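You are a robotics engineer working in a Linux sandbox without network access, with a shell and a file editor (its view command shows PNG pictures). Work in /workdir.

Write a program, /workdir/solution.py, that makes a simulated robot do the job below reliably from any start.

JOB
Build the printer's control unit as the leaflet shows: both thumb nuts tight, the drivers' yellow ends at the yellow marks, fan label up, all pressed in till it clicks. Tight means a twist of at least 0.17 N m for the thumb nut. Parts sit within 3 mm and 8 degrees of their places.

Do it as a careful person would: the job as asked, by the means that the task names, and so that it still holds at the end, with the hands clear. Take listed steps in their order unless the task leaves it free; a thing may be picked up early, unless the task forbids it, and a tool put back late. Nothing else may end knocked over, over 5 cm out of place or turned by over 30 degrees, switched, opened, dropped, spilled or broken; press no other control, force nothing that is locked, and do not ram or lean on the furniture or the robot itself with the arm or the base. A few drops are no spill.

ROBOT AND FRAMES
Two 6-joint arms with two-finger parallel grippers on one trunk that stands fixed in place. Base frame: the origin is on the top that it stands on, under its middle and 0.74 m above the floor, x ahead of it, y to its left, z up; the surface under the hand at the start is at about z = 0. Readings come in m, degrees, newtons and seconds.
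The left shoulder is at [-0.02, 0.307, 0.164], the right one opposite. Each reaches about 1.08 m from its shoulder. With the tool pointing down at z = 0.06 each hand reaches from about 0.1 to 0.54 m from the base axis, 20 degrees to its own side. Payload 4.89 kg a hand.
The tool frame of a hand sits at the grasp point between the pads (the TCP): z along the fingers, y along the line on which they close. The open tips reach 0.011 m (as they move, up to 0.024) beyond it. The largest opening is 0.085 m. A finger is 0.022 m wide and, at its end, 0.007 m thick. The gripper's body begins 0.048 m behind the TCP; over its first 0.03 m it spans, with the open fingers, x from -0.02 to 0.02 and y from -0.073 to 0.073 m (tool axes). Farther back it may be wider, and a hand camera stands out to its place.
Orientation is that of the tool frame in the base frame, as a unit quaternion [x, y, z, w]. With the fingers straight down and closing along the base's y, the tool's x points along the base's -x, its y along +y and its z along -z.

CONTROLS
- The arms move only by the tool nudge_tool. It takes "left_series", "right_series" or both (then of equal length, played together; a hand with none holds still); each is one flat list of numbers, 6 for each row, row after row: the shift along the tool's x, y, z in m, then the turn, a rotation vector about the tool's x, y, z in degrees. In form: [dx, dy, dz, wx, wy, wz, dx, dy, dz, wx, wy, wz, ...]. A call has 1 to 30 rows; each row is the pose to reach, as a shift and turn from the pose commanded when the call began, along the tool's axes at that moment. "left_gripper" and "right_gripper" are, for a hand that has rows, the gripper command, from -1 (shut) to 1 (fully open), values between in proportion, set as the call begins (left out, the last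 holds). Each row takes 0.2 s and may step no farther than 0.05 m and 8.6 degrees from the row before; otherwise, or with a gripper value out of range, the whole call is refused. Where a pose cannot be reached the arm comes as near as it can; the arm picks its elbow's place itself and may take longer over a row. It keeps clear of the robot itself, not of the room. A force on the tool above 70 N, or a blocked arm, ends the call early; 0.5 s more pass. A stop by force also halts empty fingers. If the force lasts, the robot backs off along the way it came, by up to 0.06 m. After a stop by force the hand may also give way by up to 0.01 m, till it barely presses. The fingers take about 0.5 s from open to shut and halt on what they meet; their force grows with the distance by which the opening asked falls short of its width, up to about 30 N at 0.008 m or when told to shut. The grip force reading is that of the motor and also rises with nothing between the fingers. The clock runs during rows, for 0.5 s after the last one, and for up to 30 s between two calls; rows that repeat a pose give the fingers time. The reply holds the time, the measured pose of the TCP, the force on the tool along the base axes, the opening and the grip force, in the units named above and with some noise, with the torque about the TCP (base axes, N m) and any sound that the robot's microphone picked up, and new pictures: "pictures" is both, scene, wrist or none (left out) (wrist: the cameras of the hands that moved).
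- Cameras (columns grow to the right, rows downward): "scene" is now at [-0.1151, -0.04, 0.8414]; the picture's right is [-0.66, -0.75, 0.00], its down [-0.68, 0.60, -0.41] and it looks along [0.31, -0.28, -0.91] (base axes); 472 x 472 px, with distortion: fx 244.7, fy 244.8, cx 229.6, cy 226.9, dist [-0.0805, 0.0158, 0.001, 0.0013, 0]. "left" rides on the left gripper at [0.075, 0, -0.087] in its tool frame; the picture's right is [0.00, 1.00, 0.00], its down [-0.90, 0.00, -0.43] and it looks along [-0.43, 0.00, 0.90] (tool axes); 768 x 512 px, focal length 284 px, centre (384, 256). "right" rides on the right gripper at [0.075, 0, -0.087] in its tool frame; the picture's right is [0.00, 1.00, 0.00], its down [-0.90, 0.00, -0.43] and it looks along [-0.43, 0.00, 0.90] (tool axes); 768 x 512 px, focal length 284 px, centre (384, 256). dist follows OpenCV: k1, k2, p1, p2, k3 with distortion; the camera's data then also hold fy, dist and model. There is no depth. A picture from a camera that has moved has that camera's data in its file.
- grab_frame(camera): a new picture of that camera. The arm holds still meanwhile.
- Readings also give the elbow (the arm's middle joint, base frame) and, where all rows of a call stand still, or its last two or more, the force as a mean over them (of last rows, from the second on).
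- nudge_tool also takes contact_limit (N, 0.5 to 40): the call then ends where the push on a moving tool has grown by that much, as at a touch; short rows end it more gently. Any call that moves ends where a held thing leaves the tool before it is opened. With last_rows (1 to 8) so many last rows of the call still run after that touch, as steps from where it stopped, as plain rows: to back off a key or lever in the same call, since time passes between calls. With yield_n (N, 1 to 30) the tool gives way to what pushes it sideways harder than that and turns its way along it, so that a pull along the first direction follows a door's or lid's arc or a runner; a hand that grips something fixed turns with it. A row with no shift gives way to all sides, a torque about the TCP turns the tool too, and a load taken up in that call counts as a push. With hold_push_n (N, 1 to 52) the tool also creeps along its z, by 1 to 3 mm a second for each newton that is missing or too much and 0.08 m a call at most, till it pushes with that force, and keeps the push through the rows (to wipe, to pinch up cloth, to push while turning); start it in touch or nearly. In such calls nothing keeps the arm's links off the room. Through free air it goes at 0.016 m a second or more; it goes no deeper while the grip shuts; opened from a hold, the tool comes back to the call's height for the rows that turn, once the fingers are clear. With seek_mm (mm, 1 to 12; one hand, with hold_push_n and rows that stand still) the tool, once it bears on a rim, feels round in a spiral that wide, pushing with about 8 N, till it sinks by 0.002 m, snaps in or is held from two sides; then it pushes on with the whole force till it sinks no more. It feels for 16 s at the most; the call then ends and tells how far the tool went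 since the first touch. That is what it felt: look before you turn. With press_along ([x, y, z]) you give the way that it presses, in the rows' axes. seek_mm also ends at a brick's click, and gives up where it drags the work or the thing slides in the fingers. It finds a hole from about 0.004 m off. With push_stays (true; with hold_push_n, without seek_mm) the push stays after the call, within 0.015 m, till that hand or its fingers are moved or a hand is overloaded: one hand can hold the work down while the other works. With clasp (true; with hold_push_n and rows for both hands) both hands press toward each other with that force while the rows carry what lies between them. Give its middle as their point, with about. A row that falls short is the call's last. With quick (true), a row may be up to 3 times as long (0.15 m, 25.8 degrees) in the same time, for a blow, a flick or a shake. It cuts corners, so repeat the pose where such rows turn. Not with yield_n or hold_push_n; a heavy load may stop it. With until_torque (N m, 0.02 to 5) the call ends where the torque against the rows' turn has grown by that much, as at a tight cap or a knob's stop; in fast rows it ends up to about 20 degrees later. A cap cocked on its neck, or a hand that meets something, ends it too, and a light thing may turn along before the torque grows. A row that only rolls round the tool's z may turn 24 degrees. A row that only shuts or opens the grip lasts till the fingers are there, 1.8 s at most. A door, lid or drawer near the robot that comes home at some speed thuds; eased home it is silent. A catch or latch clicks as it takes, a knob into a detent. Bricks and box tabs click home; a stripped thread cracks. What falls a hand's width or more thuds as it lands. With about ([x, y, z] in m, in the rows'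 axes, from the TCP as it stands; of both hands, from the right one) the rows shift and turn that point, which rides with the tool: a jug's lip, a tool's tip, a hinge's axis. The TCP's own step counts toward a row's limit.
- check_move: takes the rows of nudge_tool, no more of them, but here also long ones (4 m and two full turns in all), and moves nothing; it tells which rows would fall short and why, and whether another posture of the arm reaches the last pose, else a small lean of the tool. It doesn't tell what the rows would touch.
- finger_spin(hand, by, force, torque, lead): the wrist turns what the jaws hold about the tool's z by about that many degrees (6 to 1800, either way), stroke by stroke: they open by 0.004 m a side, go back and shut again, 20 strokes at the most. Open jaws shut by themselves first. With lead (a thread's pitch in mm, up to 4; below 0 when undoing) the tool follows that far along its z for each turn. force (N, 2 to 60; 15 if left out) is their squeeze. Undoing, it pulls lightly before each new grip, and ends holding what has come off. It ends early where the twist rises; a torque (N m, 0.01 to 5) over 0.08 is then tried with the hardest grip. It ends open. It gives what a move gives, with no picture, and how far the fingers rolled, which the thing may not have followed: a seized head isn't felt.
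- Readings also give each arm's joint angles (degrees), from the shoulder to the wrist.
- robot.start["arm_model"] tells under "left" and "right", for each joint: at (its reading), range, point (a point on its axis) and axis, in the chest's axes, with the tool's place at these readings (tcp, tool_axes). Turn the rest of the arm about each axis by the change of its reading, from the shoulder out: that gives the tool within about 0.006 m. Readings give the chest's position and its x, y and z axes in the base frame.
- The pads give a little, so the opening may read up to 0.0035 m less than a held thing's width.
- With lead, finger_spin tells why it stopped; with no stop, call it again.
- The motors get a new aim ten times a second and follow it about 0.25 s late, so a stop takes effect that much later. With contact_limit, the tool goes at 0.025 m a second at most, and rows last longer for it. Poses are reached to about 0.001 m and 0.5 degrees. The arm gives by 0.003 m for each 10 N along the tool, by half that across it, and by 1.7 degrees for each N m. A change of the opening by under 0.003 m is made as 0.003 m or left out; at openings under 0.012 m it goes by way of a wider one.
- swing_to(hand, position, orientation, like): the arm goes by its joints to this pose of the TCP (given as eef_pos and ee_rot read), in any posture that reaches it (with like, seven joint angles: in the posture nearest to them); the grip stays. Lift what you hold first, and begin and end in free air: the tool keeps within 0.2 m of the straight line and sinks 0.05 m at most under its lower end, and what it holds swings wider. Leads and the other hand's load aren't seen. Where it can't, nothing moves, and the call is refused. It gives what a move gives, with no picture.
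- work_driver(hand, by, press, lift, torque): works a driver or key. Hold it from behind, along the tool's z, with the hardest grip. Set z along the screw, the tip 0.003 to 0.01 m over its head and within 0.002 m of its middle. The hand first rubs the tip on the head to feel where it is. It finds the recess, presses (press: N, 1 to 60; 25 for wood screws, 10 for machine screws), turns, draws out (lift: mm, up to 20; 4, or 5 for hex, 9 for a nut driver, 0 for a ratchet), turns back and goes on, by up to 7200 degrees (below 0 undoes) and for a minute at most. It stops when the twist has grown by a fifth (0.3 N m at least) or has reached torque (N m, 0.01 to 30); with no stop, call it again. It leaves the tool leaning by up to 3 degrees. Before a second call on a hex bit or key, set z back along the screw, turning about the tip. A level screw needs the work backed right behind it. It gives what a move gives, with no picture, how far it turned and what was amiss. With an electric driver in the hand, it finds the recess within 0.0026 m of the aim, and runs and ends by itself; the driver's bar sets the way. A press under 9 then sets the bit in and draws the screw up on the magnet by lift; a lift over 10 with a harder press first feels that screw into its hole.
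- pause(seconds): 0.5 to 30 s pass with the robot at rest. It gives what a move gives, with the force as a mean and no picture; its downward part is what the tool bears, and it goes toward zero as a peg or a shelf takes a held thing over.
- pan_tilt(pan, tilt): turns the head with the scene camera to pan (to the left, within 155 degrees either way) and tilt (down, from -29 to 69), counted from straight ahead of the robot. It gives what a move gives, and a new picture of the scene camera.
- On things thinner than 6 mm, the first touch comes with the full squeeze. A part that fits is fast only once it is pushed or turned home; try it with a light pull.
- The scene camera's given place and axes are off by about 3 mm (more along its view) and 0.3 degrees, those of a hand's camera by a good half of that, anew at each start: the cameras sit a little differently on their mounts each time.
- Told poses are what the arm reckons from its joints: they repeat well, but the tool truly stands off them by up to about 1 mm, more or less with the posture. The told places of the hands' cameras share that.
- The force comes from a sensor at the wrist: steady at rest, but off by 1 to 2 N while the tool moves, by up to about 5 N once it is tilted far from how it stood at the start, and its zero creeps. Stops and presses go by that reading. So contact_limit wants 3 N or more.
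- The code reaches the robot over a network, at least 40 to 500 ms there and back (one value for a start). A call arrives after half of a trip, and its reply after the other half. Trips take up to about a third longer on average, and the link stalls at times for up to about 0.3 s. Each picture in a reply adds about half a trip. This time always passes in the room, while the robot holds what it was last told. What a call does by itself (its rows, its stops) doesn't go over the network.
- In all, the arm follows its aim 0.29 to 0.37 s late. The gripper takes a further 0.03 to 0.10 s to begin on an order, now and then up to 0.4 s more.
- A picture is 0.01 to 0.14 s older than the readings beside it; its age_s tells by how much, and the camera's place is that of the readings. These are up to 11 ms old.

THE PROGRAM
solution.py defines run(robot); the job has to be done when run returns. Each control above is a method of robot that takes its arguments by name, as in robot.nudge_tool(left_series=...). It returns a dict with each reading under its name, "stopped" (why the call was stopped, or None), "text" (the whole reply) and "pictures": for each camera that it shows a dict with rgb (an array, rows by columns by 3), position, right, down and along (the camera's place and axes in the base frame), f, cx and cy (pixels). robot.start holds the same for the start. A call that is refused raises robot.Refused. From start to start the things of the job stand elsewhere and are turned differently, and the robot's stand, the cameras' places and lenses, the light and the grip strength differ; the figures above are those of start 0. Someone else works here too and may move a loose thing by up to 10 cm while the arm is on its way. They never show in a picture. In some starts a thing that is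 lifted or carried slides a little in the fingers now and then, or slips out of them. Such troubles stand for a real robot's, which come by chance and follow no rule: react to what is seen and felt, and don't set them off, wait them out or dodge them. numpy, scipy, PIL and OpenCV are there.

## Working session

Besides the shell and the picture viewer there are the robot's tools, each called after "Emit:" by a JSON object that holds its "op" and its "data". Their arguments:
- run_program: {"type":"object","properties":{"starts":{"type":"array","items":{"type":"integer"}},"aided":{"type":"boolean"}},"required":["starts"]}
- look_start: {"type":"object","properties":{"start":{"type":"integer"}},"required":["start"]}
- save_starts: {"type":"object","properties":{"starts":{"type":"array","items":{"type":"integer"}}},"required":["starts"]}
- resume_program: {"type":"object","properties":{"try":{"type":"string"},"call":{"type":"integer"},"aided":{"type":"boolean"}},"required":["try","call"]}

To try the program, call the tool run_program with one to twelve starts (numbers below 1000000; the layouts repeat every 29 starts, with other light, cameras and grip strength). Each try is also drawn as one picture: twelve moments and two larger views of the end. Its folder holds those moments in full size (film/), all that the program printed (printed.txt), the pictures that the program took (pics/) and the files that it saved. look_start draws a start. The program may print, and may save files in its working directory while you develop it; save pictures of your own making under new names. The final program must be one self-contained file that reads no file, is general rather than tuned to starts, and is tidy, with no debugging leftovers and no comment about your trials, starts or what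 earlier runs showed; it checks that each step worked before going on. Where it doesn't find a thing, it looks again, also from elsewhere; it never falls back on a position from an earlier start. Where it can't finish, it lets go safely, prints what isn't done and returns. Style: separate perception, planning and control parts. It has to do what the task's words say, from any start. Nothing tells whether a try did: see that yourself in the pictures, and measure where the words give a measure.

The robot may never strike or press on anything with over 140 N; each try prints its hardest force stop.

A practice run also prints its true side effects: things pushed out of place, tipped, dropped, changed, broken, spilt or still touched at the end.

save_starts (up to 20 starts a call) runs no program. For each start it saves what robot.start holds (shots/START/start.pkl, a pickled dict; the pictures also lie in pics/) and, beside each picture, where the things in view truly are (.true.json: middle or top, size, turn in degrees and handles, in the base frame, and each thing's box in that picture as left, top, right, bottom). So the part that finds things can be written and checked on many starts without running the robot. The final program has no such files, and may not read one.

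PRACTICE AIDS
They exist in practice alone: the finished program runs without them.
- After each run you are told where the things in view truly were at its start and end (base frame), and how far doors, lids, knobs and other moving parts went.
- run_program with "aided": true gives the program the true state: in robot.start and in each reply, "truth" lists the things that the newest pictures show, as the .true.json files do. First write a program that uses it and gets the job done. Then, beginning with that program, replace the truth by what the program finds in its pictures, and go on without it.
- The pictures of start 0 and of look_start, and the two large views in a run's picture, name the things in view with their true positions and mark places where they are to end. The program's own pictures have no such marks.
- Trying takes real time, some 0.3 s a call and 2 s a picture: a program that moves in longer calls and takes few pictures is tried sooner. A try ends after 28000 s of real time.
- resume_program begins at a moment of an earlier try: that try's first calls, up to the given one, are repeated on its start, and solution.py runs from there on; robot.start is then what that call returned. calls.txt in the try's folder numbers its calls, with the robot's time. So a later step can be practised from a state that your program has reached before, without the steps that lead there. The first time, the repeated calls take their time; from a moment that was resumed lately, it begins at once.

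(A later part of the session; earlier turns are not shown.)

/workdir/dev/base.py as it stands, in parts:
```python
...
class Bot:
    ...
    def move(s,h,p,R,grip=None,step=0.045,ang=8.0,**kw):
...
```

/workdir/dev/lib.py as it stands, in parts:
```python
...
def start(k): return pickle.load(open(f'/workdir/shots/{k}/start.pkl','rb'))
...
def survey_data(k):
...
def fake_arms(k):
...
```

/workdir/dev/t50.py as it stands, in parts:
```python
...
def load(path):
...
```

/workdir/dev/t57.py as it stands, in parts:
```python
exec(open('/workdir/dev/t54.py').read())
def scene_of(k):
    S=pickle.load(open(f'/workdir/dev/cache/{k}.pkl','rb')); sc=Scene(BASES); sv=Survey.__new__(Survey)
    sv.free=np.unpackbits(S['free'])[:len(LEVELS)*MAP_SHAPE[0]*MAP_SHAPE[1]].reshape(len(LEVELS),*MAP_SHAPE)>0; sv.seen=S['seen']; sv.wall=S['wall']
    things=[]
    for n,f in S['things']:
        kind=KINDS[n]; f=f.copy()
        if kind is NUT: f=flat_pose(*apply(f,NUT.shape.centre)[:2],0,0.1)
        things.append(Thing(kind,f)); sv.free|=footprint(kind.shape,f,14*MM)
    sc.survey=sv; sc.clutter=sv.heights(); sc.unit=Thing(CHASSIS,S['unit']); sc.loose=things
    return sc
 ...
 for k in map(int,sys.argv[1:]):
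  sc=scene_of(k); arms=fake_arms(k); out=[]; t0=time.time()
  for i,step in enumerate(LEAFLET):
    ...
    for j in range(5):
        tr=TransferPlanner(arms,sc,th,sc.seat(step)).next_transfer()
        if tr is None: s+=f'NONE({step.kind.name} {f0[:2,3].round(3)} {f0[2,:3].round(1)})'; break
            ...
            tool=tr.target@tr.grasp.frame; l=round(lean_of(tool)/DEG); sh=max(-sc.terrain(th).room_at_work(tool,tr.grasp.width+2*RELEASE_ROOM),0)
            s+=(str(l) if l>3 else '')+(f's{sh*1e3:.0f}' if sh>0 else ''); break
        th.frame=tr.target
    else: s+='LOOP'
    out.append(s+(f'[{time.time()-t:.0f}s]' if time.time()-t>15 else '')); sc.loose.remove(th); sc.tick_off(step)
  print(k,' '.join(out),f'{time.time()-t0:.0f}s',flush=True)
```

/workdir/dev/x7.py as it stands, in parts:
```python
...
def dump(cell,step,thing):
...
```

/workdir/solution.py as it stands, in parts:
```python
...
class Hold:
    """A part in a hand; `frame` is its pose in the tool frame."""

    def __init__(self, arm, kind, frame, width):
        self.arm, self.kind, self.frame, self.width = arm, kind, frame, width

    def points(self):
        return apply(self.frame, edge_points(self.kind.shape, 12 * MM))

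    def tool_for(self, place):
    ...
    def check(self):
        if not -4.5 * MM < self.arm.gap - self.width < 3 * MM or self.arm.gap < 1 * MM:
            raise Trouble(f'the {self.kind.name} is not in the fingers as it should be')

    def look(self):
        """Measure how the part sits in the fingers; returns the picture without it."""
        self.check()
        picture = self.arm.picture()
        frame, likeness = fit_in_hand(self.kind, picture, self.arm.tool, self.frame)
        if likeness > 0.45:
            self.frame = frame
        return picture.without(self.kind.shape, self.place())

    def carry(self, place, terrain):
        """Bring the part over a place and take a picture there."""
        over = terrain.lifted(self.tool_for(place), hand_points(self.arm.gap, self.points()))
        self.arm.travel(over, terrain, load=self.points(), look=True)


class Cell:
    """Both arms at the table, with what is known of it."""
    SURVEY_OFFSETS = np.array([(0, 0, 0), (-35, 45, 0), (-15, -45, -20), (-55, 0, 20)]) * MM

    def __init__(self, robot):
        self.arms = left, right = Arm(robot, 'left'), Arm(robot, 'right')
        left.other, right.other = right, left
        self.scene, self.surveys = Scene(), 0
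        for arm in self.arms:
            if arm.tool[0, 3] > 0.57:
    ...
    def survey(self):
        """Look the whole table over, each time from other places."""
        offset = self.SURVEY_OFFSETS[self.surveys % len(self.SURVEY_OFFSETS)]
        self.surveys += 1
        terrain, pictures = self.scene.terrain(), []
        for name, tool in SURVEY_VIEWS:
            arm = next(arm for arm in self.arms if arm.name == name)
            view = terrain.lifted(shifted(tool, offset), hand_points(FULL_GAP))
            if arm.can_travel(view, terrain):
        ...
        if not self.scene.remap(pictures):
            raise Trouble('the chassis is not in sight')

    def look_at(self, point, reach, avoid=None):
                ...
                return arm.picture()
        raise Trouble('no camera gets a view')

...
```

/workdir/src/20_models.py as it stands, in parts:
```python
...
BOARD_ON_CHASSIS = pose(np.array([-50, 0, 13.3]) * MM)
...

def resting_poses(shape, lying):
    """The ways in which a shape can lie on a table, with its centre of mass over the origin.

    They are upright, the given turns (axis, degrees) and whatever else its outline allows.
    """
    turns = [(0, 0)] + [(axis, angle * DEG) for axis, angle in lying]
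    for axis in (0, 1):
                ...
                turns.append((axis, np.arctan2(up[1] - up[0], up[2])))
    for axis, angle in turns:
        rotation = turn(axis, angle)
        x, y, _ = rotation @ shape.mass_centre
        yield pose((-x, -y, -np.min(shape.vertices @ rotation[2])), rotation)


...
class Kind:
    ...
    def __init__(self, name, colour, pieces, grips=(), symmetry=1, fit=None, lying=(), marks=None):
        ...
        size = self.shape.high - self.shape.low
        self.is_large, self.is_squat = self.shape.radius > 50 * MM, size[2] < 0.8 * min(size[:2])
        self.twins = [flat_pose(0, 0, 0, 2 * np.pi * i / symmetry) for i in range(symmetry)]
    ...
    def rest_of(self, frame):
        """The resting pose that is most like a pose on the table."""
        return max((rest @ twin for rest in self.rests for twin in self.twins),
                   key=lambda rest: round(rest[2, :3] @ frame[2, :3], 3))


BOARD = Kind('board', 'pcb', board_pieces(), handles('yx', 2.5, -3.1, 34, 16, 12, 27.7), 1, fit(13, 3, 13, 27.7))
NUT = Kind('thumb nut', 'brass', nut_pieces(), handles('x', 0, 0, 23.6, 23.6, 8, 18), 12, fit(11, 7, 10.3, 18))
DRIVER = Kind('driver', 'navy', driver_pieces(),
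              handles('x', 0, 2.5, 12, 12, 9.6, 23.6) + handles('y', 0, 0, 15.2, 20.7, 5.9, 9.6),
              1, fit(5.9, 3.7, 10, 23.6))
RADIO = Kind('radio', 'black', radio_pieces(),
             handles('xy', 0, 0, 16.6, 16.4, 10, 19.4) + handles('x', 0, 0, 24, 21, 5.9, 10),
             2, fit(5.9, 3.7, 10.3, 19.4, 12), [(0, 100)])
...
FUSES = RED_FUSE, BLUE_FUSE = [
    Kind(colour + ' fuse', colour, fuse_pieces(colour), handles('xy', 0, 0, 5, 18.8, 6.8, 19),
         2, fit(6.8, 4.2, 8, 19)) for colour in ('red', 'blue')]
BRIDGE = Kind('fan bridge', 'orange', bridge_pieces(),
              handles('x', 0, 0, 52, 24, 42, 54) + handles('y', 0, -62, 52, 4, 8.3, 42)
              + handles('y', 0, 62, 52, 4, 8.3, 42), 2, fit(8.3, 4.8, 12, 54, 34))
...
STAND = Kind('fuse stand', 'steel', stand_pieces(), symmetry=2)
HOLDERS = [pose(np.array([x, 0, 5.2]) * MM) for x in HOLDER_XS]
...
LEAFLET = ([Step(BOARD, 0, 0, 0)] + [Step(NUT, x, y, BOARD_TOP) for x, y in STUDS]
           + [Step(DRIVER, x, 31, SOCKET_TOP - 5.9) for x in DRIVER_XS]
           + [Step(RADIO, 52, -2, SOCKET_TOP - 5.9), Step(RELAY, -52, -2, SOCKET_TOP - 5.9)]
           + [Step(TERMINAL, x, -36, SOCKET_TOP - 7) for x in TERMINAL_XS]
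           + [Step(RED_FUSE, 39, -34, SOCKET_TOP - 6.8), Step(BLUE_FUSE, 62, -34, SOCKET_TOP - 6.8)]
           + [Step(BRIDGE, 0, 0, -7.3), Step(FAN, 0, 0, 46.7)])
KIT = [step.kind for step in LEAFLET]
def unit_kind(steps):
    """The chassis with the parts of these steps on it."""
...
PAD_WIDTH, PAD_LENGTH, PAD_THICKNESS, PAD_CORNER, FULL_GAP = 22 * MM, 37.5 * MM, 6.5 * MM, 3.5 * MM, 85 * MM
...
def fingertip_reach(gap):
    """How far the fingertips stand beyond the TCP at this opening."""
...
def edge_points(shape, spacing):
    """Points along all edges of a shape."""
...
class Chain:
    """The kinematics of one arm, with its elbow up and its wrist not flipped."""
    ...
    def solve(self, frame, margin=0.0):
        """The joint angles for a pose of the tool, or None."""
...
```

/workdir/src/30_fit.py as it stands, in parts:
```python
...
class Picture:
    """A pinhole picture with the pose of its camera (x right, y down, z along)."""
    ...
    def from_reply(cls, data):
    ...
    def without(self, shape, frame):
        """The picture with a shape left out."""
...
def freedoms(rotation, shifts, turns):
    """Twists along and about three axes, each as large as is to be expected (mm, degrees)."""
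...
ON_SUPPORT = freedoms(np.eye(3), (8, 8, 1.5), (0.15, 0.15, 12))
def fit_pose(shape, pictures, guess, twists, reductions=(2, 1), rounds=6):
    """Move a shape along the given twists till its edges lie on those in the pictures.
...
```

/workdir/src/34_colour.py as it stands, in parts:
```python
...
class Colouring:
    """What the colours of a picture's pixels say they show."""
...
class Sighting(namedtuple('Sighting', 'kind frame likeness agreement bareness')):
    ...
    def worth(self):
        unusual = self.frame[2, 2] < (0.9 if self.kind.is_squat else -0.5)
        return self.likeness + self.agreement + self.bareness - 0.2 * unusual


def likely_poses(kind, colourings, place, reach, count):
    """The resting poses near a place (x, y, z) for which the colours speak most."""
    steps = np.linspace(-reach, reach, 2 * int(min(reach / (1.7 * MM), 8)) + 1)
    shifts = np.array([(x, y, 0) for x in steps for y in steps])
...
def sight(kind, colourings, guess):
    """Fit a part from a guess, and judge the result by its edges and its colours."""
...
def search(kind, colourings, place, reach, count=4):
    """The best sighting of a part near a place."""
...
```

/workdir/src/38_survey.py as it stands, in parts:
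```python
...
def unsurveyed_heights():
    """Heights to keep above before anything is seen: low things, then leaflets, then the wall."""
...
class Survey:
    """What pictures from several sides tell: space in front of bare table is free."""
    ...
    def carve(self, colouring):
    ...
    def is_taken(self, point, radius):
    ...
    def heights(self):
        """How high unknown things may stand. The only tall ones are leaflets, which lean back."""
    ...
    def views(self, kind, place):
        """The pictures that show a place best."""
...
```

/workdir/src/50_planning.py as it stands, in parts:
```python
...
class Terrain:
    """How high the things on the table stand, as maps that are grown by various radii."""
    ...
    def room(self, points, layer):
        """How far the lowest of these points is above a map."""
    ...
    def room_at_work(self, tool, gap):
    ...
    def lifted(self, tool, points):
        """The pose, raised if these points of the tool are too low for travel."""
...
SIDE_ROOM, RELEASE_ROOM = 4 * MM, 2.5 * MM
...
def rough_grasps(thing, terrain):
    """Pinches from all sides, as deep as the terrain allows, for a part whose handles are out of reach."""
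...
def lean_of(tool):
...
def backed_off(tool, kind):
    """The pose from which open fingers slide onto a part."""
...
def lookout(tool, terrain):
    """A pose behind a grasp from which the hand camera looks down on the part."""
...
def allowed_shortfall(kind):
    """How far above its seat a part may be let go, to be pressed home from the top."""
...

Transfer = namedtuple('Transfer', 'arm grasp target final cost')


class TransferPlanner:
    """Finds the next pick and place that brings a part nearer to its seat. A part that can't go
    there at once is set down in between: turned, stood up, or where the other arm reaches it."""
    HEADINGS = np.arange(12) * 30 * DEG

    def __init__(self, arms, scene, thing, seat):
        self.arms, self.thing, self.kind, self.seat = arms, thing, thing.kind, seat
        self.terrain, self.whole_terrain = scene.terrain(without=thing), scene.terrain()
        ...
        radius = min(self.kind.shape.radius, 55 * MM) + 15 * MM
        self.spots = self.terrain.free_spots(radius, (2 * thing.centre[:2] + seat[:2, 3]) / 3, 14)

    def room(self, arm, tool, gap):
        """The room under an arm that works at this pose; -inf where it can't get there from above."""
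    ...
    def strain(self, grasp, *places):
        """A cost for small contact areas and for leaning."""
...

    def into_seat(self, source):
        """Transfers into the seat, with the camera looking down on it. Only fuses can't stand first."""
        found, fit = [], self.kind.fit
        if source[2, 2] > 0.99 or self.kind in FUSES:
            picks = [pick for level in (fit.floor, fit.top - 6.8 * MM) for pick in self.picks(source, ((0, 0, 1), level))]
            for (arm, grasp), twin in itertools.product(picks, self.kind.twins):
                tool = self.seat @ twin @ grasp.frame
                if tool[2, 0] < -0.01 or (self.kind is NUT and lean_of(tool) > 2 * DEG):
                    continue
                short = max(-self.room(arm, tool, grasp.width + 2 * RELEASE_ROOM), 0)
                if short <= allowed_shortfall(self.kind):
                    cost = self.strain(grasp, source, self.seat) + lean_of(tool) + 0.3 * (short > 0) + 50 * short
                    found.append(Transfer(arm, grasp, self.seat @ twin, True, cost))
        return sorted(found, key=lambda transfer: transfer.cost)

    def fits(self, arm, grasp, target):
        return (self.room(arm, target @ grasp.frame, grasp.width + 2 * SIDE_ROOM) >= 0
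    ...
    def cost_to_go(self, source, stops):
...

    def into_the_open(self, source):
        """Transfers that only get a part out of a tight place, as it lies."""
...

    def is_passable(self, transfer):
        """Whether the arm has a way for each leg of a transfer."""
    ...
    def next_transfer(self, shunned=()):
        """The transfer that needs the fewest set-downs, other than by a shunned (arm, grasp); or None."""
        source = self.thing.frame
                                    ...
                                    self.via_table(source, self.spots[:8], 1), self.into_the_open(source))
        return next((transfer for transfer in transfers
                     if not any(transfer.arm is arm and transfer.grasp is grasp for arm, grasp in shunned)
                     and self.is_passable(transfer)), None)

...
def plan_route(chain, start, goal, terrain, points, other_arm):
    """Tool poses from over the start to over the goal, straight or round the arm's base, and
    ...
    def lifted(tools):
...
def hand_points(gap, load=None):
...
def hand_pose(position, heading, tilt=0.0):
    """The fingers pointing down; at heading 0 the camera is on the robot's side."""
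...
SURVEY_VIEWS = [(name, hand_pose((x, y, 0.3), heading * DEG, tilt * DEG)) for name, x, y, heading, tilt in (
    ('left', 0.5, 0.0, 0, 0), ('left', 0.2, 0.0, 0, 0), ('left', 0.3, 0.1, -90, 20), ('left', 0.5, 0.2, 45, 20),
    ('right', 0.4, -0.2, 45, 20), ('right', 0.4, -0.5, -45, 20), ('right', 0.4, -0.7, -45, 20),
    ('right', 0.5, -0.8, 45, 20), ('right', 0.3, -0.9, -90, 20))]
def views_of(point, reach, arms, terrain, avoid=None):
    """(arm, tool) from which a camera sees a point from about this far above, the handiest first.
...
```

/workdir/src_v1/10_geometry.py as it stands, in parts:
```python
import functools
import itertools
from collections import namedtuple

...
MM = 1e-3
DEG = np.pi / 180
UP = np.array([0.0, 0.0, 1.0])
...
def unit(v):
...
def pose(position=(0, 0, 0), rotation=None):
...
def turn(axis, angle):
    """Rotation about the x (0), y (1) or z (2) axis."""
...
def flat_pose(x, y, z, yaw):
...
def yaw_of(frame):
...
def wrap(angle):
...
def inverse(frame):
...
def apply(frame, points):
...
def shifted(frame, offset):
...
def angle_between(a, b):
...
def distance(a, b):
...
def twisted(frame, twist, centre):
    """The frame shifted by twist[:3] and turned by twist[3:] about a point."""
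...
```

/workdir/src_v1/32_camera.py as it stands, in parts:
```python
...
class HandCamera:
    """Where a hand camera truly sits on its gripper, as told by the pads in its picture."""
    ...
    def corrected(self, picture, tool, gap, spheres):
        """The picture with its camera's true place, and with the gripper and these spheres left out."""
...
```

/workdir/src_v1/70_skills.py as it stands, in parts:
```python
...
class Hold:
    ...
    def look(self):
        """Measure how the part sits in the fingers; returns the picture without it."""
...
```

```bash
cd /workdir && python - <<'E'
p='src/20_models.py'; s=open(p).read()
s=s.replace("self.shape.radius > 50 * MM, size[2]","self.shape.radius > 40 * MM, size[2]")
s=s.replace('''                   key=lambda rest: round(rest[2, :3] @ frame[2, :3], 3))
''','''                   key=lambda rest: round(rest[2, :3] @ frame[2, :3], 3))

    def nearest_twin(self, frame, other):
        return min((frame @ twin for twin in self.twins), key=lambda twin: angle_between(twin, other))

    def settled(self, frame):
        """The pose that a part comes to rest in when it is let go on the table like this."""
        toppling = Rotation.align_vectors([UP], [frame[:3, :3] @ self.rest_of(frame)[2, :3]])[0].as_matrix()
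        return shifted(grounded(self.shape, toppling @ frame[:3, :3]), apply(frame, self.shape.mass_centre) * (1, 1, 0))
''')
s=s.replace('''def resting_poses(shape, lying):
    """The ways in which a shape can lie on a table, with its centre of mass over the origin.

    They are upright, the given turns (axis, degrees) and whatever else its outline allows.
    """''','''def grounded(shape, rotation):
    """The pose in which a turned shape touches the table, with its centre of mass over the origin."""
    x, y, _ = rotation @ shape.mass_centre
    return pose((-x, -y, -np.min(shape.vertices @ rotation[2])), rotation)


def resting_poses(shape, lying):
    """The ways in which a shape can lie: upright, in the given turns (axis, degrees) and however
    else its outline allows."""''')
s=s.replace('''    for axis, angle in turns:
        rotation = turn(axis, angle)
        x, y, _ = rotation @ shape.mass_centre
        yield pose((-x, -y, -np.min(shape.vertices @ rotation[2])), rotation)
''','''    return [grounded(shape, turn(axis, angle)) for axis, angle in turns]
''')
open(p,'w').write(s)

p='src/50_planning.py'; s=open(p).read()
s=s.replace('''    def __init__(self, arms, scene, thing, seat):
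        self.arms, self.thing, self.kind, self.seat = arms, thing, thing.kind, seat''','''    def __init__(self, arms, scene, thing, seats):
        self.arms, self.thing, self.kind, self.seats = arms, thing, thing.kind, seats''')
s=s.replace("(2 * thing.centre[:2] + seat[:2, 3]) / 3","(2 * thing.centre[:2] + seats[0][:2, 3]) / 3")
s=s.replace('''    """Finds the next pick and place that brings a part nearer to its seat. A part that can't go
    there at once''','''    """Finds the next pick and place that brings a part nearer to one of some seats. A part that can't
    go there at once''')
a=s.index("    def into_seat(self, source):"); b=s.index("    def fits(self")
s=s[:a]+'''    def into_seat(self, source):
        """Transfers into a seat, with the camera looking down on it. Only fuses can't stand first."""
        fit, found = self.kind.fit, []
        levels = (fit.floor, fit.top - 6.8 * MM) if source[2, 2] > 0.99 else (2 * MM,) * (self.kind in FUSES)
        picks = [pick for level in levels for pick in self.picks(source, ((0, 0, 1), level))]
        for (arm, grasp), seat, twin in itertools.product(picks, self.seats, self.kind.twins):
            tool = seat @ twin @ grasp.frame
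            if tool[2, 0] < -0.01 or (self.kind is NUT and lean_of(tool) > 2 * DEG):
                continue
            short = max(0, *(-self.room(arm, tool, grasp.width + 2 * room) for room in (0, RELEASE_ROOM)))
            if short <= allowed_shortfall(self.kind):
                cost = self.strain(grasp, source, seat) + lean_of(tool) + 0.3 * (short > 0) + 50 * short
                found.append(Transfer(arm, grasp, seat @ twin, True, cost))
        return sorted(found, key=lambda transfer: transfer.cost)

'''+s[b:]
a=s.index("    def into_the_open(self, source):"); b=s.index("    def is_passable(self")
s=s[:a]+'''    def open_places(self, arm, grasp):
        """Places where a hand can put the part down as it lies now."""
        as_it_lies = shifted(grounded(self.kind.shape, self.thing.frame[:3, :3]), UP * MM)
        places = (flat_pose(*spot, 0, heading) @ as_it_lies
                  for spot in self.spots for heading in sorted(wrap(self.HEADINGS), key=abs))
        return (place for place in places if self.fits(arm, grasp, place))

    def into_the_open(self, source):
        """Transfers that only get a part out of a tight place."""
        for grasp, arm in itertools.product(rough_grasps(self.thing, self.terrain), self.arms):
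            if self.room(arm, source @ grasp.frame, grasp.width + 2 * SIDE_ROOM) >= 0:
                useful = (place for place in self.open_places(arm, grasp)
                          if any(np.isfinite(self.cost_to_go(self.kind.settled(place), stops)) for stops in (0, 1)))
                for place in itertools.islice(useful, 0, 7, 3):
                    yield Transfer(arm, grasp, place, False, 0)

    def presses(self):
        """(arm, tool) with which the fingertips bear on top of the seated part."""
        fit, seat = self.kind.fit, self.seats[0]
        position = seat[:3, 3] + UP * (fit.top + fingertip_reach(fit.spread))
        for tilt, arm, heading in itertools.product((0, 12 * DEG), self.arms, np.arange(4) * 90 * DEG):
            tool = hand_pose(position, yaw_of(seat) + heading, tilt)
            if self.room(arm, tool, fit.spread) >= 0:
                yield arm, tool

'''+s[b:]
open(p,'w').write(s)
E
cat > src/40_scene.py <<'E'


class Thing:
    """Something at a known pose; a raised thing lies on another, not on the table."""

    def __init__(self, kind, frame, raised=False):
        self.kind, self.frame, self.raised = kind, frame, raised

    @property
    def centre(self):
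        return apply(self.frame, self.kind.shape.centre)

    def seat(self, offset):
        """A level place on the thing."""
        seat = self.frame @ offset
        return flat_pose(*seat[:3, 3], yaw_of(seat))

    def relocate(self, colourings, reach, trust):
        """Find the thing near where it is thought to be; returns the best sighting, convincing or not."""
        best = sight(self.kind, colourings, self.frame)
        if self.raised:
            best = best._replace(bareness=0.7)
        else:
            other = search(self.kind, colourings, self.centre * (1, 1, 0), reach)
            best = other if other.worth > best.worth + trust else best
        if best.is_convincing:
            self.frame = self.kind.nearest_twin(best.frame, self.frame)
        return best

    def refit(self, picture):
        """Fit the unit or the stand closely; tells whether it is still about where it was."""
        def fitted(shape, guess, reductions):
            frame, likeness = fit_pose(shape, [picture], guess, ON_SUPPORT, reductions, 5)
            return likeness - 0.006 * (frame[2, 3] / MM) ** 2, frame

        kind, level = self.kind, flat_pose(*self.frame[:2, 3], 0, yaw_of(self.frame))
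        fits = [fitted(kind.marks, level, (2, 1))]
        if fits[0][0] < 0.62:
            fits.append(fitted(kind.marks, level, (4, 2, 1)))
            fits.append(fitted(kind.marks, fitted(kind.shape, level, (4, 2))[1], (2, 1)))
        quality, frame = max(fits, key=lambda fit: fit[0])
        if quality > 0.42:
            self.frame = frame
        return quality > 0.42


class Scene:
    """What is known of the table: the unit as far as it is built, loose things and clutter."""

    def __init__(self, arm_bases):
        self.arm_bases, self.survey, self.clutter = arm_bases, None, unsurveyed_heights()
        self.unit, self.done, self.loose, self.guesses = None, [], [], {}

    def remap(self, pictures):
        """Start anew from pictures of the whole table; tells whether the chassis is in them."""
        survey, kind = Survey([Colouring(picture) for picture in pictures], self.arm_bases), unit_kind(self.done)
        sightings = survey.sightings(kind)
        if self.unit and survey.views(kind, self.unit.centre):
            sightings.append(sight(kind, survey.views(kind, self.unit.centre), self.unit.frame))
        best = max(sightings, key=lambda sighting: sighting.worth, default=None)
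        if best is None or best.worth < 1.5:
            return False
        self.survey, self.unit, self.loose, self.guesses = survey, Thing(kind, best.frame), [], {}
        self.explain(self.unit)
        for kind in (BOARD, BRIDGE, STAND):
            best = next(iter(self.candidates(kind)), None)
            if best and best.worth > 1.9:
                self.add(Thing(kind, best.frame))
        return True

    def candidates(self, kind):
        """Sightings from afar that haven't been looked at closely yet, the best first."""
        if kind not in self.guesses:
            wanted = kind is STAND or sum(step.kind is kind for step in self.done) < KIT.count(kind)
            self.guesses[kind] = sorted(self.survey.sightings(kind) if wanted else [], key=lambda s: -s.worth)
        return [guess for guess in self.guesses[kind] if guess.worth > 1.1
                and self.survey.is_taken(apply(guess.frame, kind.shape.centre), kind.shape.radius / 2)]

    def suspects(self, kind):
        """Things that may be of a kind and are worth a close look."""
        for guess in self.candidates(kind)[:6]:
            self.guesses[kind] = [other for other in self.guesses[kind] if other is not guess]
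            yield Thing(kind, guess.frame)
        for stand, holder in itertools.product(self.known(STAND), HOLDERS * (kind in FUSES)):
            yield Thing(kind, stand.seat(holder), raised=True)

    def known(self, kind):
        return [thing for thing in self.loose if thing.kind is kind]

    def add(self, thing):
        self.loose.append(thing)
        self.explain(thing)

    def explain(self, thing):
        self.survey.explain([thing])
        self.clutter = self.survey.heights()

    def learn(self, picture):
        colouring = Colouring(picture)
        self.survey.carve(colouring)
        self.clutter = self.survey.heights()
        return colouring

    def tick_off(self, step):
        self.done.append(step)
        self.unit.kind = unit_kind(self.done)

    def terrain(self, without=None):
        things = self.loose + [self.unit] * (self.unit is not None)
        return Terrain(self.clutter, [thing for thing in things if thing is not without])


def fit_in_hand(kind, picture, tool, expected, up):
    """How a part sits in the tool frame, or None if that can't be seen.

    The picture tells little about its distance from the camera. That follows from the height at which
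    it was picked up (`up` is in the tool frame), unless it has slid.
    """
    def fitted(guess, turns):
        twists = freedoms(tool[:3, :3], (1.5, 0.5, 1.5), (0, turns, 0))
        frame, likeness = fit_pose(kind.marks, [picture], tool @ guess, twists, (2, 1))
        return likeness, inverse(tool) @ frame

    centre = apply(expected, kind.shape.centre)
    ray = unit(centre - (inverse(tool) @ picture.eye)[:3, 3])
    likeness, frame = fitted(expected, 0)
    starts = [frame] + [twisted(expected, np.append(-up * drop * MM, (0, tilt * DEG, 0)), centre)
                        for drop, tilt in ((4, 0), (8, 0), (0, 14), (0, -14)) if likeness < 0.6]
    free_likeness, free_frame = max((fitted(start, 5) for start in starts), key=lambda fit: fit[0])
    shift = frame[:3, 3] - expected[:3, 3]
    if free_likeness < 0.4:
        return None
    if free_likeness > likeness + 0.08 or np.linalg.norm(np.cross(shift, ray)) > 2 * MM:
        return free_frame
    doubt, noise = np.eye(3) - 0.75 * np.outer(up, up), 0.04 * np.eye(3) + 6 * np.outer(ray, ray)
    return shifted(expected, doubt @ np.linalg.solve(doubt + noise, shift))
E
python - <<'E'
p='/workdir/src/34_colour.py'; s=open(p).read()
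s=s.replace('''        return self.likeness + self.agreement + self.bareness - 0.2 * unusual
''','''        return self.likeness + self.agreement + self.bareness - 0.2 * unusual

    @property
    def is_convincing(self):
        return self.likeness > (0.4 if self.kind.is_large else 0.55) and self.agreement > 0 and self.worth > 1.6
''')
open(p,'w').write(s)
E
cat > src/60_control.py <<'E'


# =============================================================================
# Control: moving the arms and reading their sensors
# =============================================================================

class Trouble(Exception):
    """A step didn't go as planned."""


def between(a, b, share):
    rotation = Rotation.from_rotvec(share * Rotation.from_matrix(a[:3, :3].T @ b[:3, :3]).as_rotvec())
    return pose(a[:3, 3] + share * (b[:3, 3] - a[:3, 3]), a[:3, :3] @ rotation.as_matrix())


def paced(path, stride, swing=5 * DEG, eased=False):
    """Poses along a path (without its first one) that lie at most a stride and a swing apart."""
    marks = np.cumsum([0] + [max(distance(a, b) / stride, angle_between(a, b) / swing) + 1e-9
                             for a, b in zip(path, path[1:])])
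    count = int(marks[-1] * (1.34 if eased else 1)) + 1
    shares = np.arange(1, count + 1) / count
    if eased:
        shares = np.interp(shares, (0, 0.25, 0.75, 1), (0, 1 / 6, 5 / 6, 1))
    places = np.interp(shares * marks[-1], marks, np.arange(len(path)))
    firsts = np.minimum(places.astype(int), len(path) - 2)
    return [between(path[i], path[i + 1], place - i) for i, place in zip(firsts, places)]


def at_height(frame, z):
    return shifted(frame, UP * (z - frame[2, 3]))


class Arm:
    """One arm with its gripper and hand camera. `tool` is the measured pose, `aim` the commanded one."""
    PARKED = {'left': (-8, -25, 115, 90, 90, 0), 'right': (-145, -10, 112, 102, 90, -60)}
    GIVE = np.array([0.15, 0.15, 0.3]) * MM  # for each newton along the tool's axes

    def __init__(self, robot, name):
        self.robot, self.name, self.other = robot, name, None
        self.chain = Chain(name, robot.start)
        self.park_joints = np.array(self.PARKED[name]) * DEG
        self.park_pose, self.parked = self.chain.tool(self.park_joints), np.vstack(self.chain.spheres(self.park_joints))
        self.read(robot.start)
        self.aim, self.clicked = self.tool, False
        self.camera = HandCamera(Picture.from_reply(robot.start['pictures'][name]), self.tool, self.gap)

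    def read(self, reply):
        rotation = Rotation.from_quat(reply[self.name + '_ee_rot']).as_matrix()
        self.tool = pose(reply[self.name + '_eef_pos'], rotation)
        self.joints = np.delete(reply[self.name + '_joint angles'], 2) * DEG
        self.gap = reply[self.name + '_finger_gap']
        self.force = np.array(reply[self.name + '_ft_force'])
        self.reply = reply

    def call(self, control, **arguments):
        try:
            self.read(getattr(self.robot, control)(**arguments))
        except self.robot.Refused as refusal:
            raise Trouble(f'{control} was refused: {refusal}') from refusal
        self.clicked |= bool(re.search('heard:.*(snap|click)', self.reply['text']))

    def spheres(self):
        return np.vstack(self.chain.spheres(self.joints))

    def is_parked(self):
        return np.abs(self.joints - self.park_joints).max() < 5 * DEG

    def picture(self):
        """The newest picture of the hand camera; it is taken now unless the last move brought one."""
        if self.name not in self.reply['pictures']:
            self.call('grab_frame', camera=self.name)
        spheres = np.vstack([*self.chain.spheres(self.joints)[:3], self.other.spheres()])
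        picture = Picture.from_reply(self.reply['pictures'][self.name])
        return self.camera.corrected(picture, self.tool, self.gap, spheres + (0, 0, 0, 9 * MM))

    def follow(self, tools, gap=None, look=False, pressing=False, **options):
        """Send the tool through these poses; False if a contact limit ended that early."""
        if gap is not None:
            options[self.name + '_gripper'] = float(np.clip(2 * gap / FULL_GAP - 1, -1, 1))
        while tools:
            moves = [inverse(self.aim) @ tool for tool in tools[:30]]
            moves = list(itertools.takewhile(lambda move: angle_between(move, np.eye(4)) < 160 * DEG, moves))
            rows = [(*move[:3, 3], *Rotation.from_matrix(move[:3, :3]).as_rotvec(degrees=True)) for move in moves]
            goal, tools = tools[len(moves) - 1], tools[len(moves):]
            if look and not tools:
                options['pictures'] = 'wrist'
            self.call('nudge_tool', **{self.name + '_series': np.ravel(rows).tolist()}, **options)
            stopped, miss = self.reply['stopped'], distance(goal, self.tool)
            arrived = miss < 2 * MM and angle_between(goal, self.tool) < 1 * DEG
            self.aim = self.tool if stopped else goal if pressing else between(goal, self.tool, 0.5 if arrived else 1)
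            if stopped and 'contact_limit' in options:
                return False
            if stopped or miss > 20 * MM:
                raise Trouble(f'the {self.name} arm did not get there ({stopped})')
        return True

    def grip(self, gap):
        self.follow([self.aim], gap=gap)

    def line(self, goal, stride=10 * MM):
        self.follow(paced([self.aim, goal], stride))

    def creep(self, *path, look=False):
        """Go along a path slowly enough to stop at an obstacle."""
        if not self.follow(paced([self.aim, *path], 5 * MM) + [path[-1]], contact_limit=8, look=look):
            raise Trouble(f'the {self.name} hand met something')

    def reach(self, goal, look=False):
        """Go over a nearby goal and gently down to it."""
        top = max(self.aim[2, 3], goal[2, 3])
        self.creep(at_height(self.aim, top), at_height(goal, top), goal, look=look)

    def touch_down(self, z):
        """Sink till the hand or what it holds bears on something, to height z at most; tells whether it does."""
        return not self.follow(paced([self.aim, at_height(self.aim, z)], 1.2 * MM), contact_limit=4)

    def press(self, forces):
        """Push down with these forces in turn till there is a click, and ease off."""
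        for force in forces:
            if not self.clicked:
                axes = self.tool[:3, :3]
                goal = shifted(self.tool, -axes @ (self.GIVE * axes[2]) * force - UP * MM)
                self.follow(paced([self.aim, goal], 2 * MM) + [goal], pressing=True)
        self.line(self.tool, 4 * MM)

    def spin(self, torque, lead):
        """Screw on what is between the fingers; tells whether it came tight."""
        for _ in range(6):
            self.call('finger_spin', hand=self.name, by=1800, lead=lead / MM, torque=torque)
            self.aim = self.tool
            if self.reply['stopped']:
                break
        return 'rose to the torque' in str(self.reply['stopped'])

    def fly(self, legs, **options):
        """Go quickly along several paths in turn, with a short halt at the end of each."""
        tools, goal = [], legs[-1][-1]
        for leg in legs:
            if len(leg) > 2 or distance(*leg) > 1 * MM or angle_between(*leg) > 1 * DEG:
                tools += paced(leg, 70 * MM, 16 * DEG, eased=True) + leg[-1:]
        self.follow(tools + [goal], quick=True, **options)
        if angle_between(goal, self.tool) > 4 * DEG:
            raise Trouble(f'the {self.name} arm did not turn as it should')

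    def cross(self, goal, terrain, load=None, gap=None, look=False):
        points = hand_points(self.gap, load if gap is None else hand_points(gap))
        route = plan_route(self.chain, self.aim, goal, terrain, points, self.other.spheres())
        if route is None:
            raise Trouble(f'no way for the {self.name} arm')
        legs = [[self.aim, route[0]], route, [route[-1], goal]]
        if gap is not None and gap > self.gap + 3 * MM and distance(self.aim, route[0]) > 2 * MM:
            self.fly(legs[:1])
            legs = legs[1:]
        self.fly(legs, gap=gap, look=look)

    def travel(self, goal, terrain, load=None, gap=None, look=False):
        """Rise, cross over and come down at the goal, with the other arm out of the way.
        The load is points in the tool frame."""
        if not self.other.is_parked():
            self.other.cross(self.other.park_pose, terrain)
        self.cross(goal, terrain, load, gap, look)

    def can_travel(self, goal, terrain):
        return plan_route(self.chain, self.aim, goal, terrain, hand_points(FULL_GAP), self.other.parked) is not None
E
sed -i 's/^import itertools$/import itertools\nimport re/' src/10_geometry.py
```

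```text
(no output)
```

```bash
cd /workdir && cat > src/70_skills.py <<'E'


# =============================================================================
# Control: looking, picking, placing and fastening
# =============================================================================

NUT_TORQUE, NUT_LEAD = 0.23, 0.8 * MM
PROBES = sorted(itertools.product(np.arange(-4, 5) * 0.7 * MM, np.arange(-2, 3) * 0.7 * MM),
                key=lambda offset: np.hypot(offset[0], 1.6 * offset[1]))[1:29]


class Hold:
    """A part in a hand; `frame` is its pose in the tool frame."""

    def __init__(self, arm, thing, grasp):
        self.arm, self.thing, self.kind, self.grasp, self.up = arm, thing, thing.kind, grasp, arm.tool[2, :3]
        miss = inverse(arm.tool) @ thing.frame @ grasp.frame
        centred = pose(miss[:3, 3] * (1, 0, 1), turn(1, np.arctan2(miss[0, 2], miss[0, 0])))
        self.frame = self.expected = centred @ inverse(grasp.frame)

    def points(self):
        return apply(self.frame, edge_points(self.kind.shape, 12 * MM))

    def tool_for(self, place, lift=0.0):
        return shifted(place, UP * lift) @ inverse(self.frame)

    def height_over(self, place):
        return (self.arm.tool @ self.frame)[2, 3] - place[2, 3]

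    def has_slid(self):
        return distance(self.frame, self.expected) > 2.5 * MM or angle_between(self.frame, self.expected) > 0.1 * DEG

    def check(self):
        width = self.grasp.width
        if not max(0 if self.grasp.rough else width - 3.5 * MM, 1 * MM) < self.arm.gap < width + 2.5 * MM:
            raise Trouble(f'the {self.kind.name} is not in the fingers as it should be')

    def look(self):
        """Measure how the part sits in the fingers; returns the picture without it."""
        picture = self.arm.picture()
        frame = fit_in_hand(self.kind, picture, self.arm.tool, self.expected, self.up)
        if frame is not None:
            self.frame = frame
        return picture.without(self.kind.shape, self.arm.tool @ self.frame)

    def carry(self, place, terrain):
        """Bring the part over a place and take a picture there."""
        over = terrain.lifted(self.tool_for(place), hand_points(self.arm.gap, self.points()))
        self.arm.travel(over, terrain, load=self.points(), look=True)

    def is_walled(self):
        """Whether the part resists a small shift sideways, as it does in its opening."""
        arm, start, force = self.arm, self.arm.aim, self.arm.force
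        arm.follow([start @ pose((0, 2 * MM, 0))] * 2, pressing=True)
        resistance = (arm.force - force) @ start[:3, 1]
        arm.line(start)
        return resistance < -2.5

    def is_in(self, seat):
        """Whether the part has got past the rim of its opening."""
        excess = self.height_over(seat) - self.kind.fit.catch
        return excess < 0 if abs(excess) > (4 if self.has_slid() else 0.8) * MM else self.is_walled()

    def feel_round(self):
        """Tap on the rim all round till the part sinks; tells whether it did."""
        arm, rim = self.arm, self.arm.tool
        across = rim[:3, 1]
        for x, y in PROBES:
            over = shifted(rim, x * np.cross(UP, across) + y * across + UP * MM)
            arm.follow([at_height(arm.aim, over[2, 3])] * 2 + [over] * 2
                       + paced([over, shifted(over, -UP * 3.2 * MM)], 1.7 * MM), pressing=True)
            self.check()
            if arm.tool[2, 3] < rim[2, 3] - 1.6 * MM:
                return True
        arm.line(shifted(rim, UP * 2 * MM))
        return False

    def feed(self, seat, short):
        """Lower the part into its opening, at most to `short` above its seat."""
        for _ in range(3):
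            self.arm.touch_down(self.tool_for(seat, short or -2.5 * MM)[2, 3])
            self.check()
            if self.is_in(seat):
                return True
            if not self.feel_round():
                break
        return False


class Cell:
    """Both arms at the table, with what is known of it."""
    SURVEY_OFFSETS = np.array([(0, 0, 0), (-35, 45, 0), (-15, -45, -20), (-55, 0, 20)]) * MM

    def __init__(self, robot):
        self.arms = left, right = Arm(robot, 'left'), Arm(robot, 'right')
        left.other, right.other = right, left
        self.scene = Scene([arm.chain.shoulder for arm in self.arms])
        self.offsets, self.hold = itertools.cycle(self.SURVEY_OFFSETS), None

    def survey(self):
        """Look the whole table over, each time from other places."""
        terrain, offset, pictures = self.scene.terrain(), next(self.offsets), []
        for name, tool in SURVEY_VIEWS:
            arm = next(arm for arm in self.arms if arm.name == name)
            view = terrain.lifted(shifted(tool, offset), hand_points(FULL_GAP))
            if arm.can_travel(view, terrain):
                arm.travel(view, terrain, gap=FULL_GAP, look=True)
                pictures.append(arm.picture())
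        if not self.scene.remap(pictures):
            raise Trouble('the chassis is not in sight')
        if not self.scene.unit.refit(self.look_at(self.scene.unit.seat(BOARD_ON_CHASSIS)[:3, 3], 0.2)):
            raise Trouble('the chassis is not where it seemed to be')

    def look_at(self, point, reach, avoid=None):
        terrain = self.scene.terrain()
        for arm, tool in itertools.islice(views_of(point, reach, self.arms, terrain, avoid), 12):
            if arm.can_travel(tool, terrain):
                arm.travel(tool, terrain, gap=FULL_GAP, look=True)
                return arm.picture()
        raise Trouble('no camera gets a view')

    def examine(self, thing):
        """Look closely at a thing, from a second side if in doubt; tells whether it is there."""
        colourings = []
        for _ in range(2):
            avoid = colourings[0].picture.eye[:3, 3] if colourings else None
            picture = self.look_at(thing.centre, 0.14 + 0.55 * thing.kind.shape.radius, avoid)
            colourings.append(self.scene.learn(picture))
            sighting = thing.relocate(colourings, 14 * MM, trust=0)
            if sighting.is_convincing or sighting.worth < 1:
                break
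        return sighting.is_convincing

    def things_like(self, kind):
        """The things of a kind: those that are known, then those that a close look confirms."""
        yield from reversed(self.scene.known(kind))
        for thing in self.scene.suspects(kind):
            if self.examine(thing):
                self.scene.add(thing)
                yield thing

    def pick(self, planner, transfer):
        """Take a part after a last look; False if it lies otherwise than was planned for."""
        thing, arm, grasp, terrain = planner.thing, transfer.arm, transfer.grasp, self.scene.terrain()
        planned, gap = thing.frame, grasp.width + 2 * SIDE_ROOM
        arm.travel(lookout(planned @ grasp.frame, terrain), terrain, gap=FULL_GAP, look=True)
        if not thing.relocate([self.scene.learn(arm.picture())], 8 * MM, trust=0.15).is_convincing:
            if not self.examine(thing):
                raise Trouble(f'the {thing.kind.name} is not where it was')
        tool = thing.frame @ grasp.frame
        if (distance(planned, thing.frame) > 15 * MM or angle_between(planned, thing.frame) > 20 * DEG
                or planned[2, :3] @ thing.frame[2, :3] < np.cos(3 * DEG) or planner.room(arm, tool, gap) < -1 * MM):
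            return False
        arm.travel(backed_off(tool, thing.kind), terrain, gap=gap)
        arm.creep(tool)
        arm.grip(0)
        hold = Hold(arm, thing, grasp)
        hold.check()
        self.hold = hold
        self.scene.loose.remove(thing)
        arm.line(shifted(arm.aim, UP * 20 * MM))
        hold.check()
        return True

    def let_go(self, room):
        arm, kind = self.hold.arm, self.hold.kind
        arm.grip(min(arm.gap + 2 * room, FULL_GAP))
        self.hold = None
        arm.line(backed_off(arm.aim, kind))

    def set_down(self, place):
        """Put the held part on the table."""
        hold = self.hold
        hold.carry(place, self.scene.terrain())
        self.scene.learn(hold.look())
        doubt = (6 if hold.has_slid() or hold.grasp.rough else 3) * MM
        hold.arm.reach(hold.tool_for(place, doubt))
        hold.arm.touch_down(hold.tool_for(place, -doubt)[2, 3])
        self.let_go(SIDE_ROOM)
        self.scene.loose.append(Thing(hold.kind, hold.kind.settled(place)))

    def insert(self, base, offset):
        """Bring the held part into an opening of the unit or the stand, by what the hand camera sees of
        both and then by touch. Returns how far the fingers have to keep it from going home."""
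        hold, arm, kind = self.hold, self.hold.arm, self.hold.kind
        hold.carry(base.seat(offset), self.scene.terrain())
        for height, again in ((9 * MM, True), (2.5 * MM, False), (2.5 * MM, False)):
            hold.check()
            if not base.refit(hold.look()):
                raise Trouble(f'the {base.kind.name} is not where it was')
            seat, terrain = base.seat(offset), self.scene.terrain()
            short = max(-terrain.room_at_work(hold.tool_for(seat), hold.grasp.width + 2 * RELEASE_ROOM), 0)
            if short > allowed_shortfall(kind) + 1.5 * MM or arm.chain.solve(hold.tool_for(seat)) is None:
                raise Trouble(f'the {kind.name} has slid too far in the fingers')
            short = min(short, allowed_shortfall(kind)) if short > 1 * MM else 0
            arm.reach(hold.tool_for(seat, kind.fit.travel + height + 2 * MM * hold.has_slid()), look=again)
            arm.clicked = False
            if not again and hold.feed(seat, short):
                return short
        raise Trouble(f'the {kind.name} does not go in')

    def bear_on(self, step):
        """Set the fingertips on a part in its seat. Returns the arm and how high the part stands over
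        its seat; None if the fingers meet nothing."""
        kind, seat, terrain = step.kind, self.scene.unit.seat(step.seat), self.scene.terrain()
        arms = sorted(self.arms, key=lambda arm: arm.is_parked())
        presses = TransferPlanner(arms, self.scene, Thing(kind, seat), [seat]).presses()
        arm, tool = next(((arm, tool) for arm, tool in presses if arm.can_travel(tool, terrain)), (None, None))
        if arm is None:
            raise Trouble(f'no hand gets on top of the {kind.name}')
        arm.travel(shifted(tool, UP * 25 * MM), terrain, gap=kind.fit.spread)
        arm.reach(shifted(tool, UP * (kind.fit.travel + 2 * MM)))
        return arm, tool if arm.touch_down(tool[2, 3] - 4 * MM) else None

    def put_aside(self):
        """Put the held part down in the open, turned as it was picked up."""
        hold, terrain = self.hold, self.scene.terrain()
        planner = TransferPlanner(self.arms, self.scene, hold.thing, [hold.thing.frame])
        places = itertools.islice(planner.open_places(hold.arm, hold.grasp), 20)
        hold.frame = hold.expected
        self.set_down(next((place for place in places if hold.arm.can_travel(hold.tool_for(place), terrain)),
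                           hold.thing.frame))

    def free_hands(self):
        """Put down what a hand holds, and lift the hands clear."""
        if self.hold and self.hold.arm.gap > 1 * MM:
            self.put_aside()
        self.hold = None
        for arm in self.arms:
            if arm.tool[2, 3] < 0.12:
                arm.grip(min(arm.gap + 2 * RELEASE_ROOM, FULL_GAP))
                arm.line(arm.aim @ pose((0, 0, -30 * MM)))
            clear = arm.aim.copy()
            clear[0, 3], clear[2, 3] = min(clear[0, 3], 0.55), max(clear[2, 3], 0.17)
            if distance(clear, arm.aim) > 5 * MM and arm.chain.solve(clear) is not None:
                arm.line(clear, 20 * MM)
E
cat > src/80_job.py <<'E'


# =============================================================================
# The job: the leaflet's steps, one after the other
# =============================================================================

class Task:
    """One step of the leaflet. After any trouble it looks the table over anew and tries again."""
    ATTEMPTS, TRANSFERS = 8, 9

    def __init__(self, cell, step):
        self.cell, self.scene, self.step, self.kind = cell, cell.scene, step, step.kind
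        self.failures, self.is_fast = Counter(), False

    def carry_out(self):
        """Tells whether the part is in its place and fast."""
        for attempt in range(self.ATTEMPTS):
            try:
                if attempt or self.scene.unit is None:
                    self.cell.free_hands()
                    self.cell.survey()
                for _ in range(self.TRANSFERS):
                    if self.step in self.scene.done:
                        self.secure()
                        return True
                    self.move_on()
            except Trouble as trouble:
                print(f'{self.kind.name}: {trouble}')
        return False

    def plan(self):
        """The planner and transfer for some part of the kind, and what the part is bound for."""
        stand = next(self.cell.things_like(STAND), None) if self.kind in FUSES else None
        for thing in self.cell.things_like(self.kind):
            base, offsets = (stand, HOLDERS) if stand and not thing.raised else (self.scene.unit, [self.step.seat])
            planner = TransferPlanner(self.cell.arms, self.scene, thing, [base.seat(offset) for offset in offsets])
            shunned = [key for key, count in self.failures.items() if count > 1]
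            transfer = planner.next_transfer(shunned) or (planner.next_transfer() if shunned else None)
            if transfer:
                return planner, transfer, base
        raise Trouble(f'no {self.kind.name} is in sight and within reach')

    def move_on(self):
        """Pick the part up and put it on the table, in the fuse stand or in its seat."""
        planner, transfer, base = self.plan()
        offset = inverse(base.frame) @ transfer.target
        self.failures[transfer.key] += 1
        if self.cell.pick(planner, transfer):
            if not transfer.final:
                self.cell.set_down(transfer.target)
            elif base is self.scene.unit:
                self.seat_part(offset)
            else:
                self.cell.insert(base, offset)
                self.cell.let_go(SIDE_ROOM)
                self.scene.loose.append(Thing(self.kind, base.seat(offset), raised=True))
        self.failures[transfer.key] -= 1

    def seat_part(self, offset):
        cell, hold, arm = self.cell, self.cell.hold, self.cell.hold.arm
        short = cell.insert(self.scene.unit, offset)
        if self.kind is BOARD:
            arm.press([8])
            self.is_fast = True
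        elif self.kind is not NUT and not short:
            arm.press([14, 24, 34, 44])
            if not arm.clicked and not hold.is_walled():
                raise Trouble(f'the {self.kind.name} is not in its opening')
        self.scene.tick_off(self.step)
        if self.kind is NUT:
            cell.hold = None
            self.is_fast = arm.spin(NUT_TORQUE, NUT_LEAD)
            arm.line(backed_off(arm.aim, NUT))
        else:
            self.is_fast |= arm.clicked
            cell.let_go(RELEASE_ROOM)

    def secure(self):
        """Make sure that a part in its seat is fast: a nut tight and down, any other part pressed home."""
        if self.is_fast and self.kind is not NUT:
            return
        arm, tool = self.cell.bear_on(self.step)
        if tool is None:
            self.scene.take_back()
            raise Trouble(f'the {self.kind.name} is not in its seat')
        if self.kind is not NUT:
            arm.clicked = False
            arm.press([24, 36, 48])
            self.is_fast = True
        height = arm.tool[2, 3] - tool[2, 3]
        arm.line(shifted(tool, UP * 20 * MM))
        if (arm.clicked and self.kind is not NUT) or (self.is_fast and height < 2 * MM):
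            return
        self.is_fast = False
        if self.kind is not NUT:
            self.scene.take_back()
            raise Trouble(f'the {self.kind.name} does not go home')
        arm.grip(34 * MM)
        arm.reach(shifted(tool, UP * (height + NUT.fit.floor - NUT.fit.top - 1.5 * MM)))
        self.is_fast = arm.spin(NUT_TORQUE, NUT_LEAD)
        raise Trouble('the thumb nut has to be checked again')


def run(robot):
    cell = Cell(robot)
    undone = list(itertools.dropwhile(lambda step: Task(cell, step).carry_out(), LEAFLET))
    try:
        cell.free_hands()
    except Trouble as trouble:
        print(f'The hands may not be clear: {trouble}')
    print('Not done: ' + ', '.join(step.kind.name for step in undone) if undone else 'The control unit is built.')
E
python - <<'E'
p='/workdir/src/40_scene.py'; s=open(p).read()
s=s.replace('''    def terrain(self, without=None):''','''    def take_back(self):
        self.done.pop()
        self.unit.kind = unit_kind(self.done)

    def terrain(self, without=None):''')
open(p,'w').write(s)
p='/workdir/src/50_planning.py'; s=open(p).read()
s=s.replace('''Transfer = namedtuple('Transfer', 'arm grasp target final cost')
''','''class Transfer(namedtuple('Transfer', 'arm grasp target final cost')):
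    @property
    def key(self):
        return self.arm.name, self.grasp.frame.round(2).tobytes(), self.final
''')
s=s.replace('''        return next((transfer for transfer in transfers
                     if not any(transfer.arm is arm and transfer.grasp is grasp for arm, grasp in shunned)
                     and self.is_passable(transfer)), None)''','''        return next((option for option in transfers if option.key not in shunned and self.is_passable(option)), None)''')
s=s.replace("other than by a shunned (arm, grasp); or None.","other than those with these keys; or None.")
s=s.replace("            if self.room(arm, tool, fit.spread) >= 0:","            if self.room(arm, tool, fit.spread) >= -1.5 * MM:")
open(p,'w').write(s)
p='/workdir/src/10_geometry.py'; s=open(p).read()
s=s.replace("from collections import namedtuple","from collections import Counter, namedtuple")
open(p,'w').write(s)
p='/workdir/dev/t57.py'; s=open(p).read()
s=s.replace("        tr=TransferPlanner(arms,sc,th,sc.seat(step)).next_transfer()","""        tostand=step.kind in FUSES and not th.raised
        tr=TransferPlanner(arms,sc,th,[stand.seat(h) for h in HOLDERS] if tostand else [sc.unit.seat(step.seat)]).next_transfer()""")
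s=s.replace("""            s+=(str(l) if l>3 else '')+(f's{sh*1e3:.0f}' if sh>0 else ''); break""","""            s+=(str(l) if l>3 else '')+(f's{sh*1e3:.0f}' if sh>0 else '')
            if not tostand: break
            th.raised=True; s+='>'""")
s=s.replace("th.frame=tr.target","th.frame=tr.target if tr.final else step.kind.settled(tr.target)")
s=s.replace("sc.loose.remove(th); sc.tick_off(step)\n  print","sc.loose.remove(th); sc.tick_off(step)\n    seat=sc.unit.seat(step.seat)\n    if step.kind is not BOARD and next(TransferPlanner(arms,sc,Thing(step.kind,seat),[seat]).presses(),None) is None: out[-1]+='!NOPRESS'\n  print")
s=s.replace("sc=scene_of(k); arms=fake_arms(k); out=[]; t0=time.time()","sc=scene_of(k); arms=fake_arms(k); out=[]; t0=time.time(); stand=sc.known(STAND)[0]")
s=s.replace("    for n,f in S['things']:","    if not any(n=='fuse stand' for n,f in S['things']): S['things'].append(('fuse stand',stand_of(k,S)))\n    for n,f in S['things']:")
s=s.replace("def scene_of(k):","""KINDS['fuse stand']=STAND
def stand_of(k,S):
    path=f'/workdir/dev/cache/stand{k}.pkl'
    if not os.path.exists(path):
        P,T=survey_data(k); sv=Survey([Colouring(p) for p in P],BASES); sv.explain([Thing(CHASSIS,S['unit'])])
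        c=max(sv.sightings(STAND),key=lambda s:s.worth); print('stand',k,c.frame[:3,3],round(yaw_of(c.frame)/DEG),round(c.worth,2)); pickle.dump(flat_pose(*c.frame[:2,3],0,yaw_of(c.frame)),open(path,'wb'))
    return pickle.load(open(path,'rb'))
def scene_of(k):""")
open(p,'w').write(s)
E
cat dev/t44.out | tail -n +10; OMP_NUM_THREADS=1 python dev/t57.py 4 5 6
```

```text
13 9 True 2 75s fan 1/1 U2.4 
14 9 True 2 84s 
15 9 True 2 72s 
16 9 True 2 72s 
17 9 True 2 73s 
18 9 True 2 70s 
19 9 True 1 81s driver 5/5 F1.6(blade fuse) T1.5  ; fan bridge 0/1 F1.5(fan bridge) 
20 9 True 2 67s 
21 9 True 2 74s 
22 9 True 2 79s 
stand 4 [ 0.403 -0.112  0.   ] 90 1.98
4 l NONE(thumb nut [ 0.343 -0.403] [0. 0. 1.])[79s] l NONE(driver [ 0.289 -0.536] [ 1.   0.  -0.1])[30s]!NOPRESS NONE(driver [ 0.219 -0.5  ] [ 1.   0.  -0.1])!NOPRESS Rrrl35!NOPRESS rl Rrll rl ll35!NOPRESS rrr20 rl rl l42>l Rll56>l rr20 r35 157s
stand 5 [ 0.354  0.131 -0.001] 90 2.28
5 l35 l l lrr lr rl Rlrl lrl ll ll ll lll ll l56>l l42>l rl l 28s
stand 6 [ 0.404 -0.219 -0.002] 90 2.39
6 l l r rr rr rr rr20 rr lr lll rr rrr20 rr20 l42>l r56>r20 rrr r 31s
```

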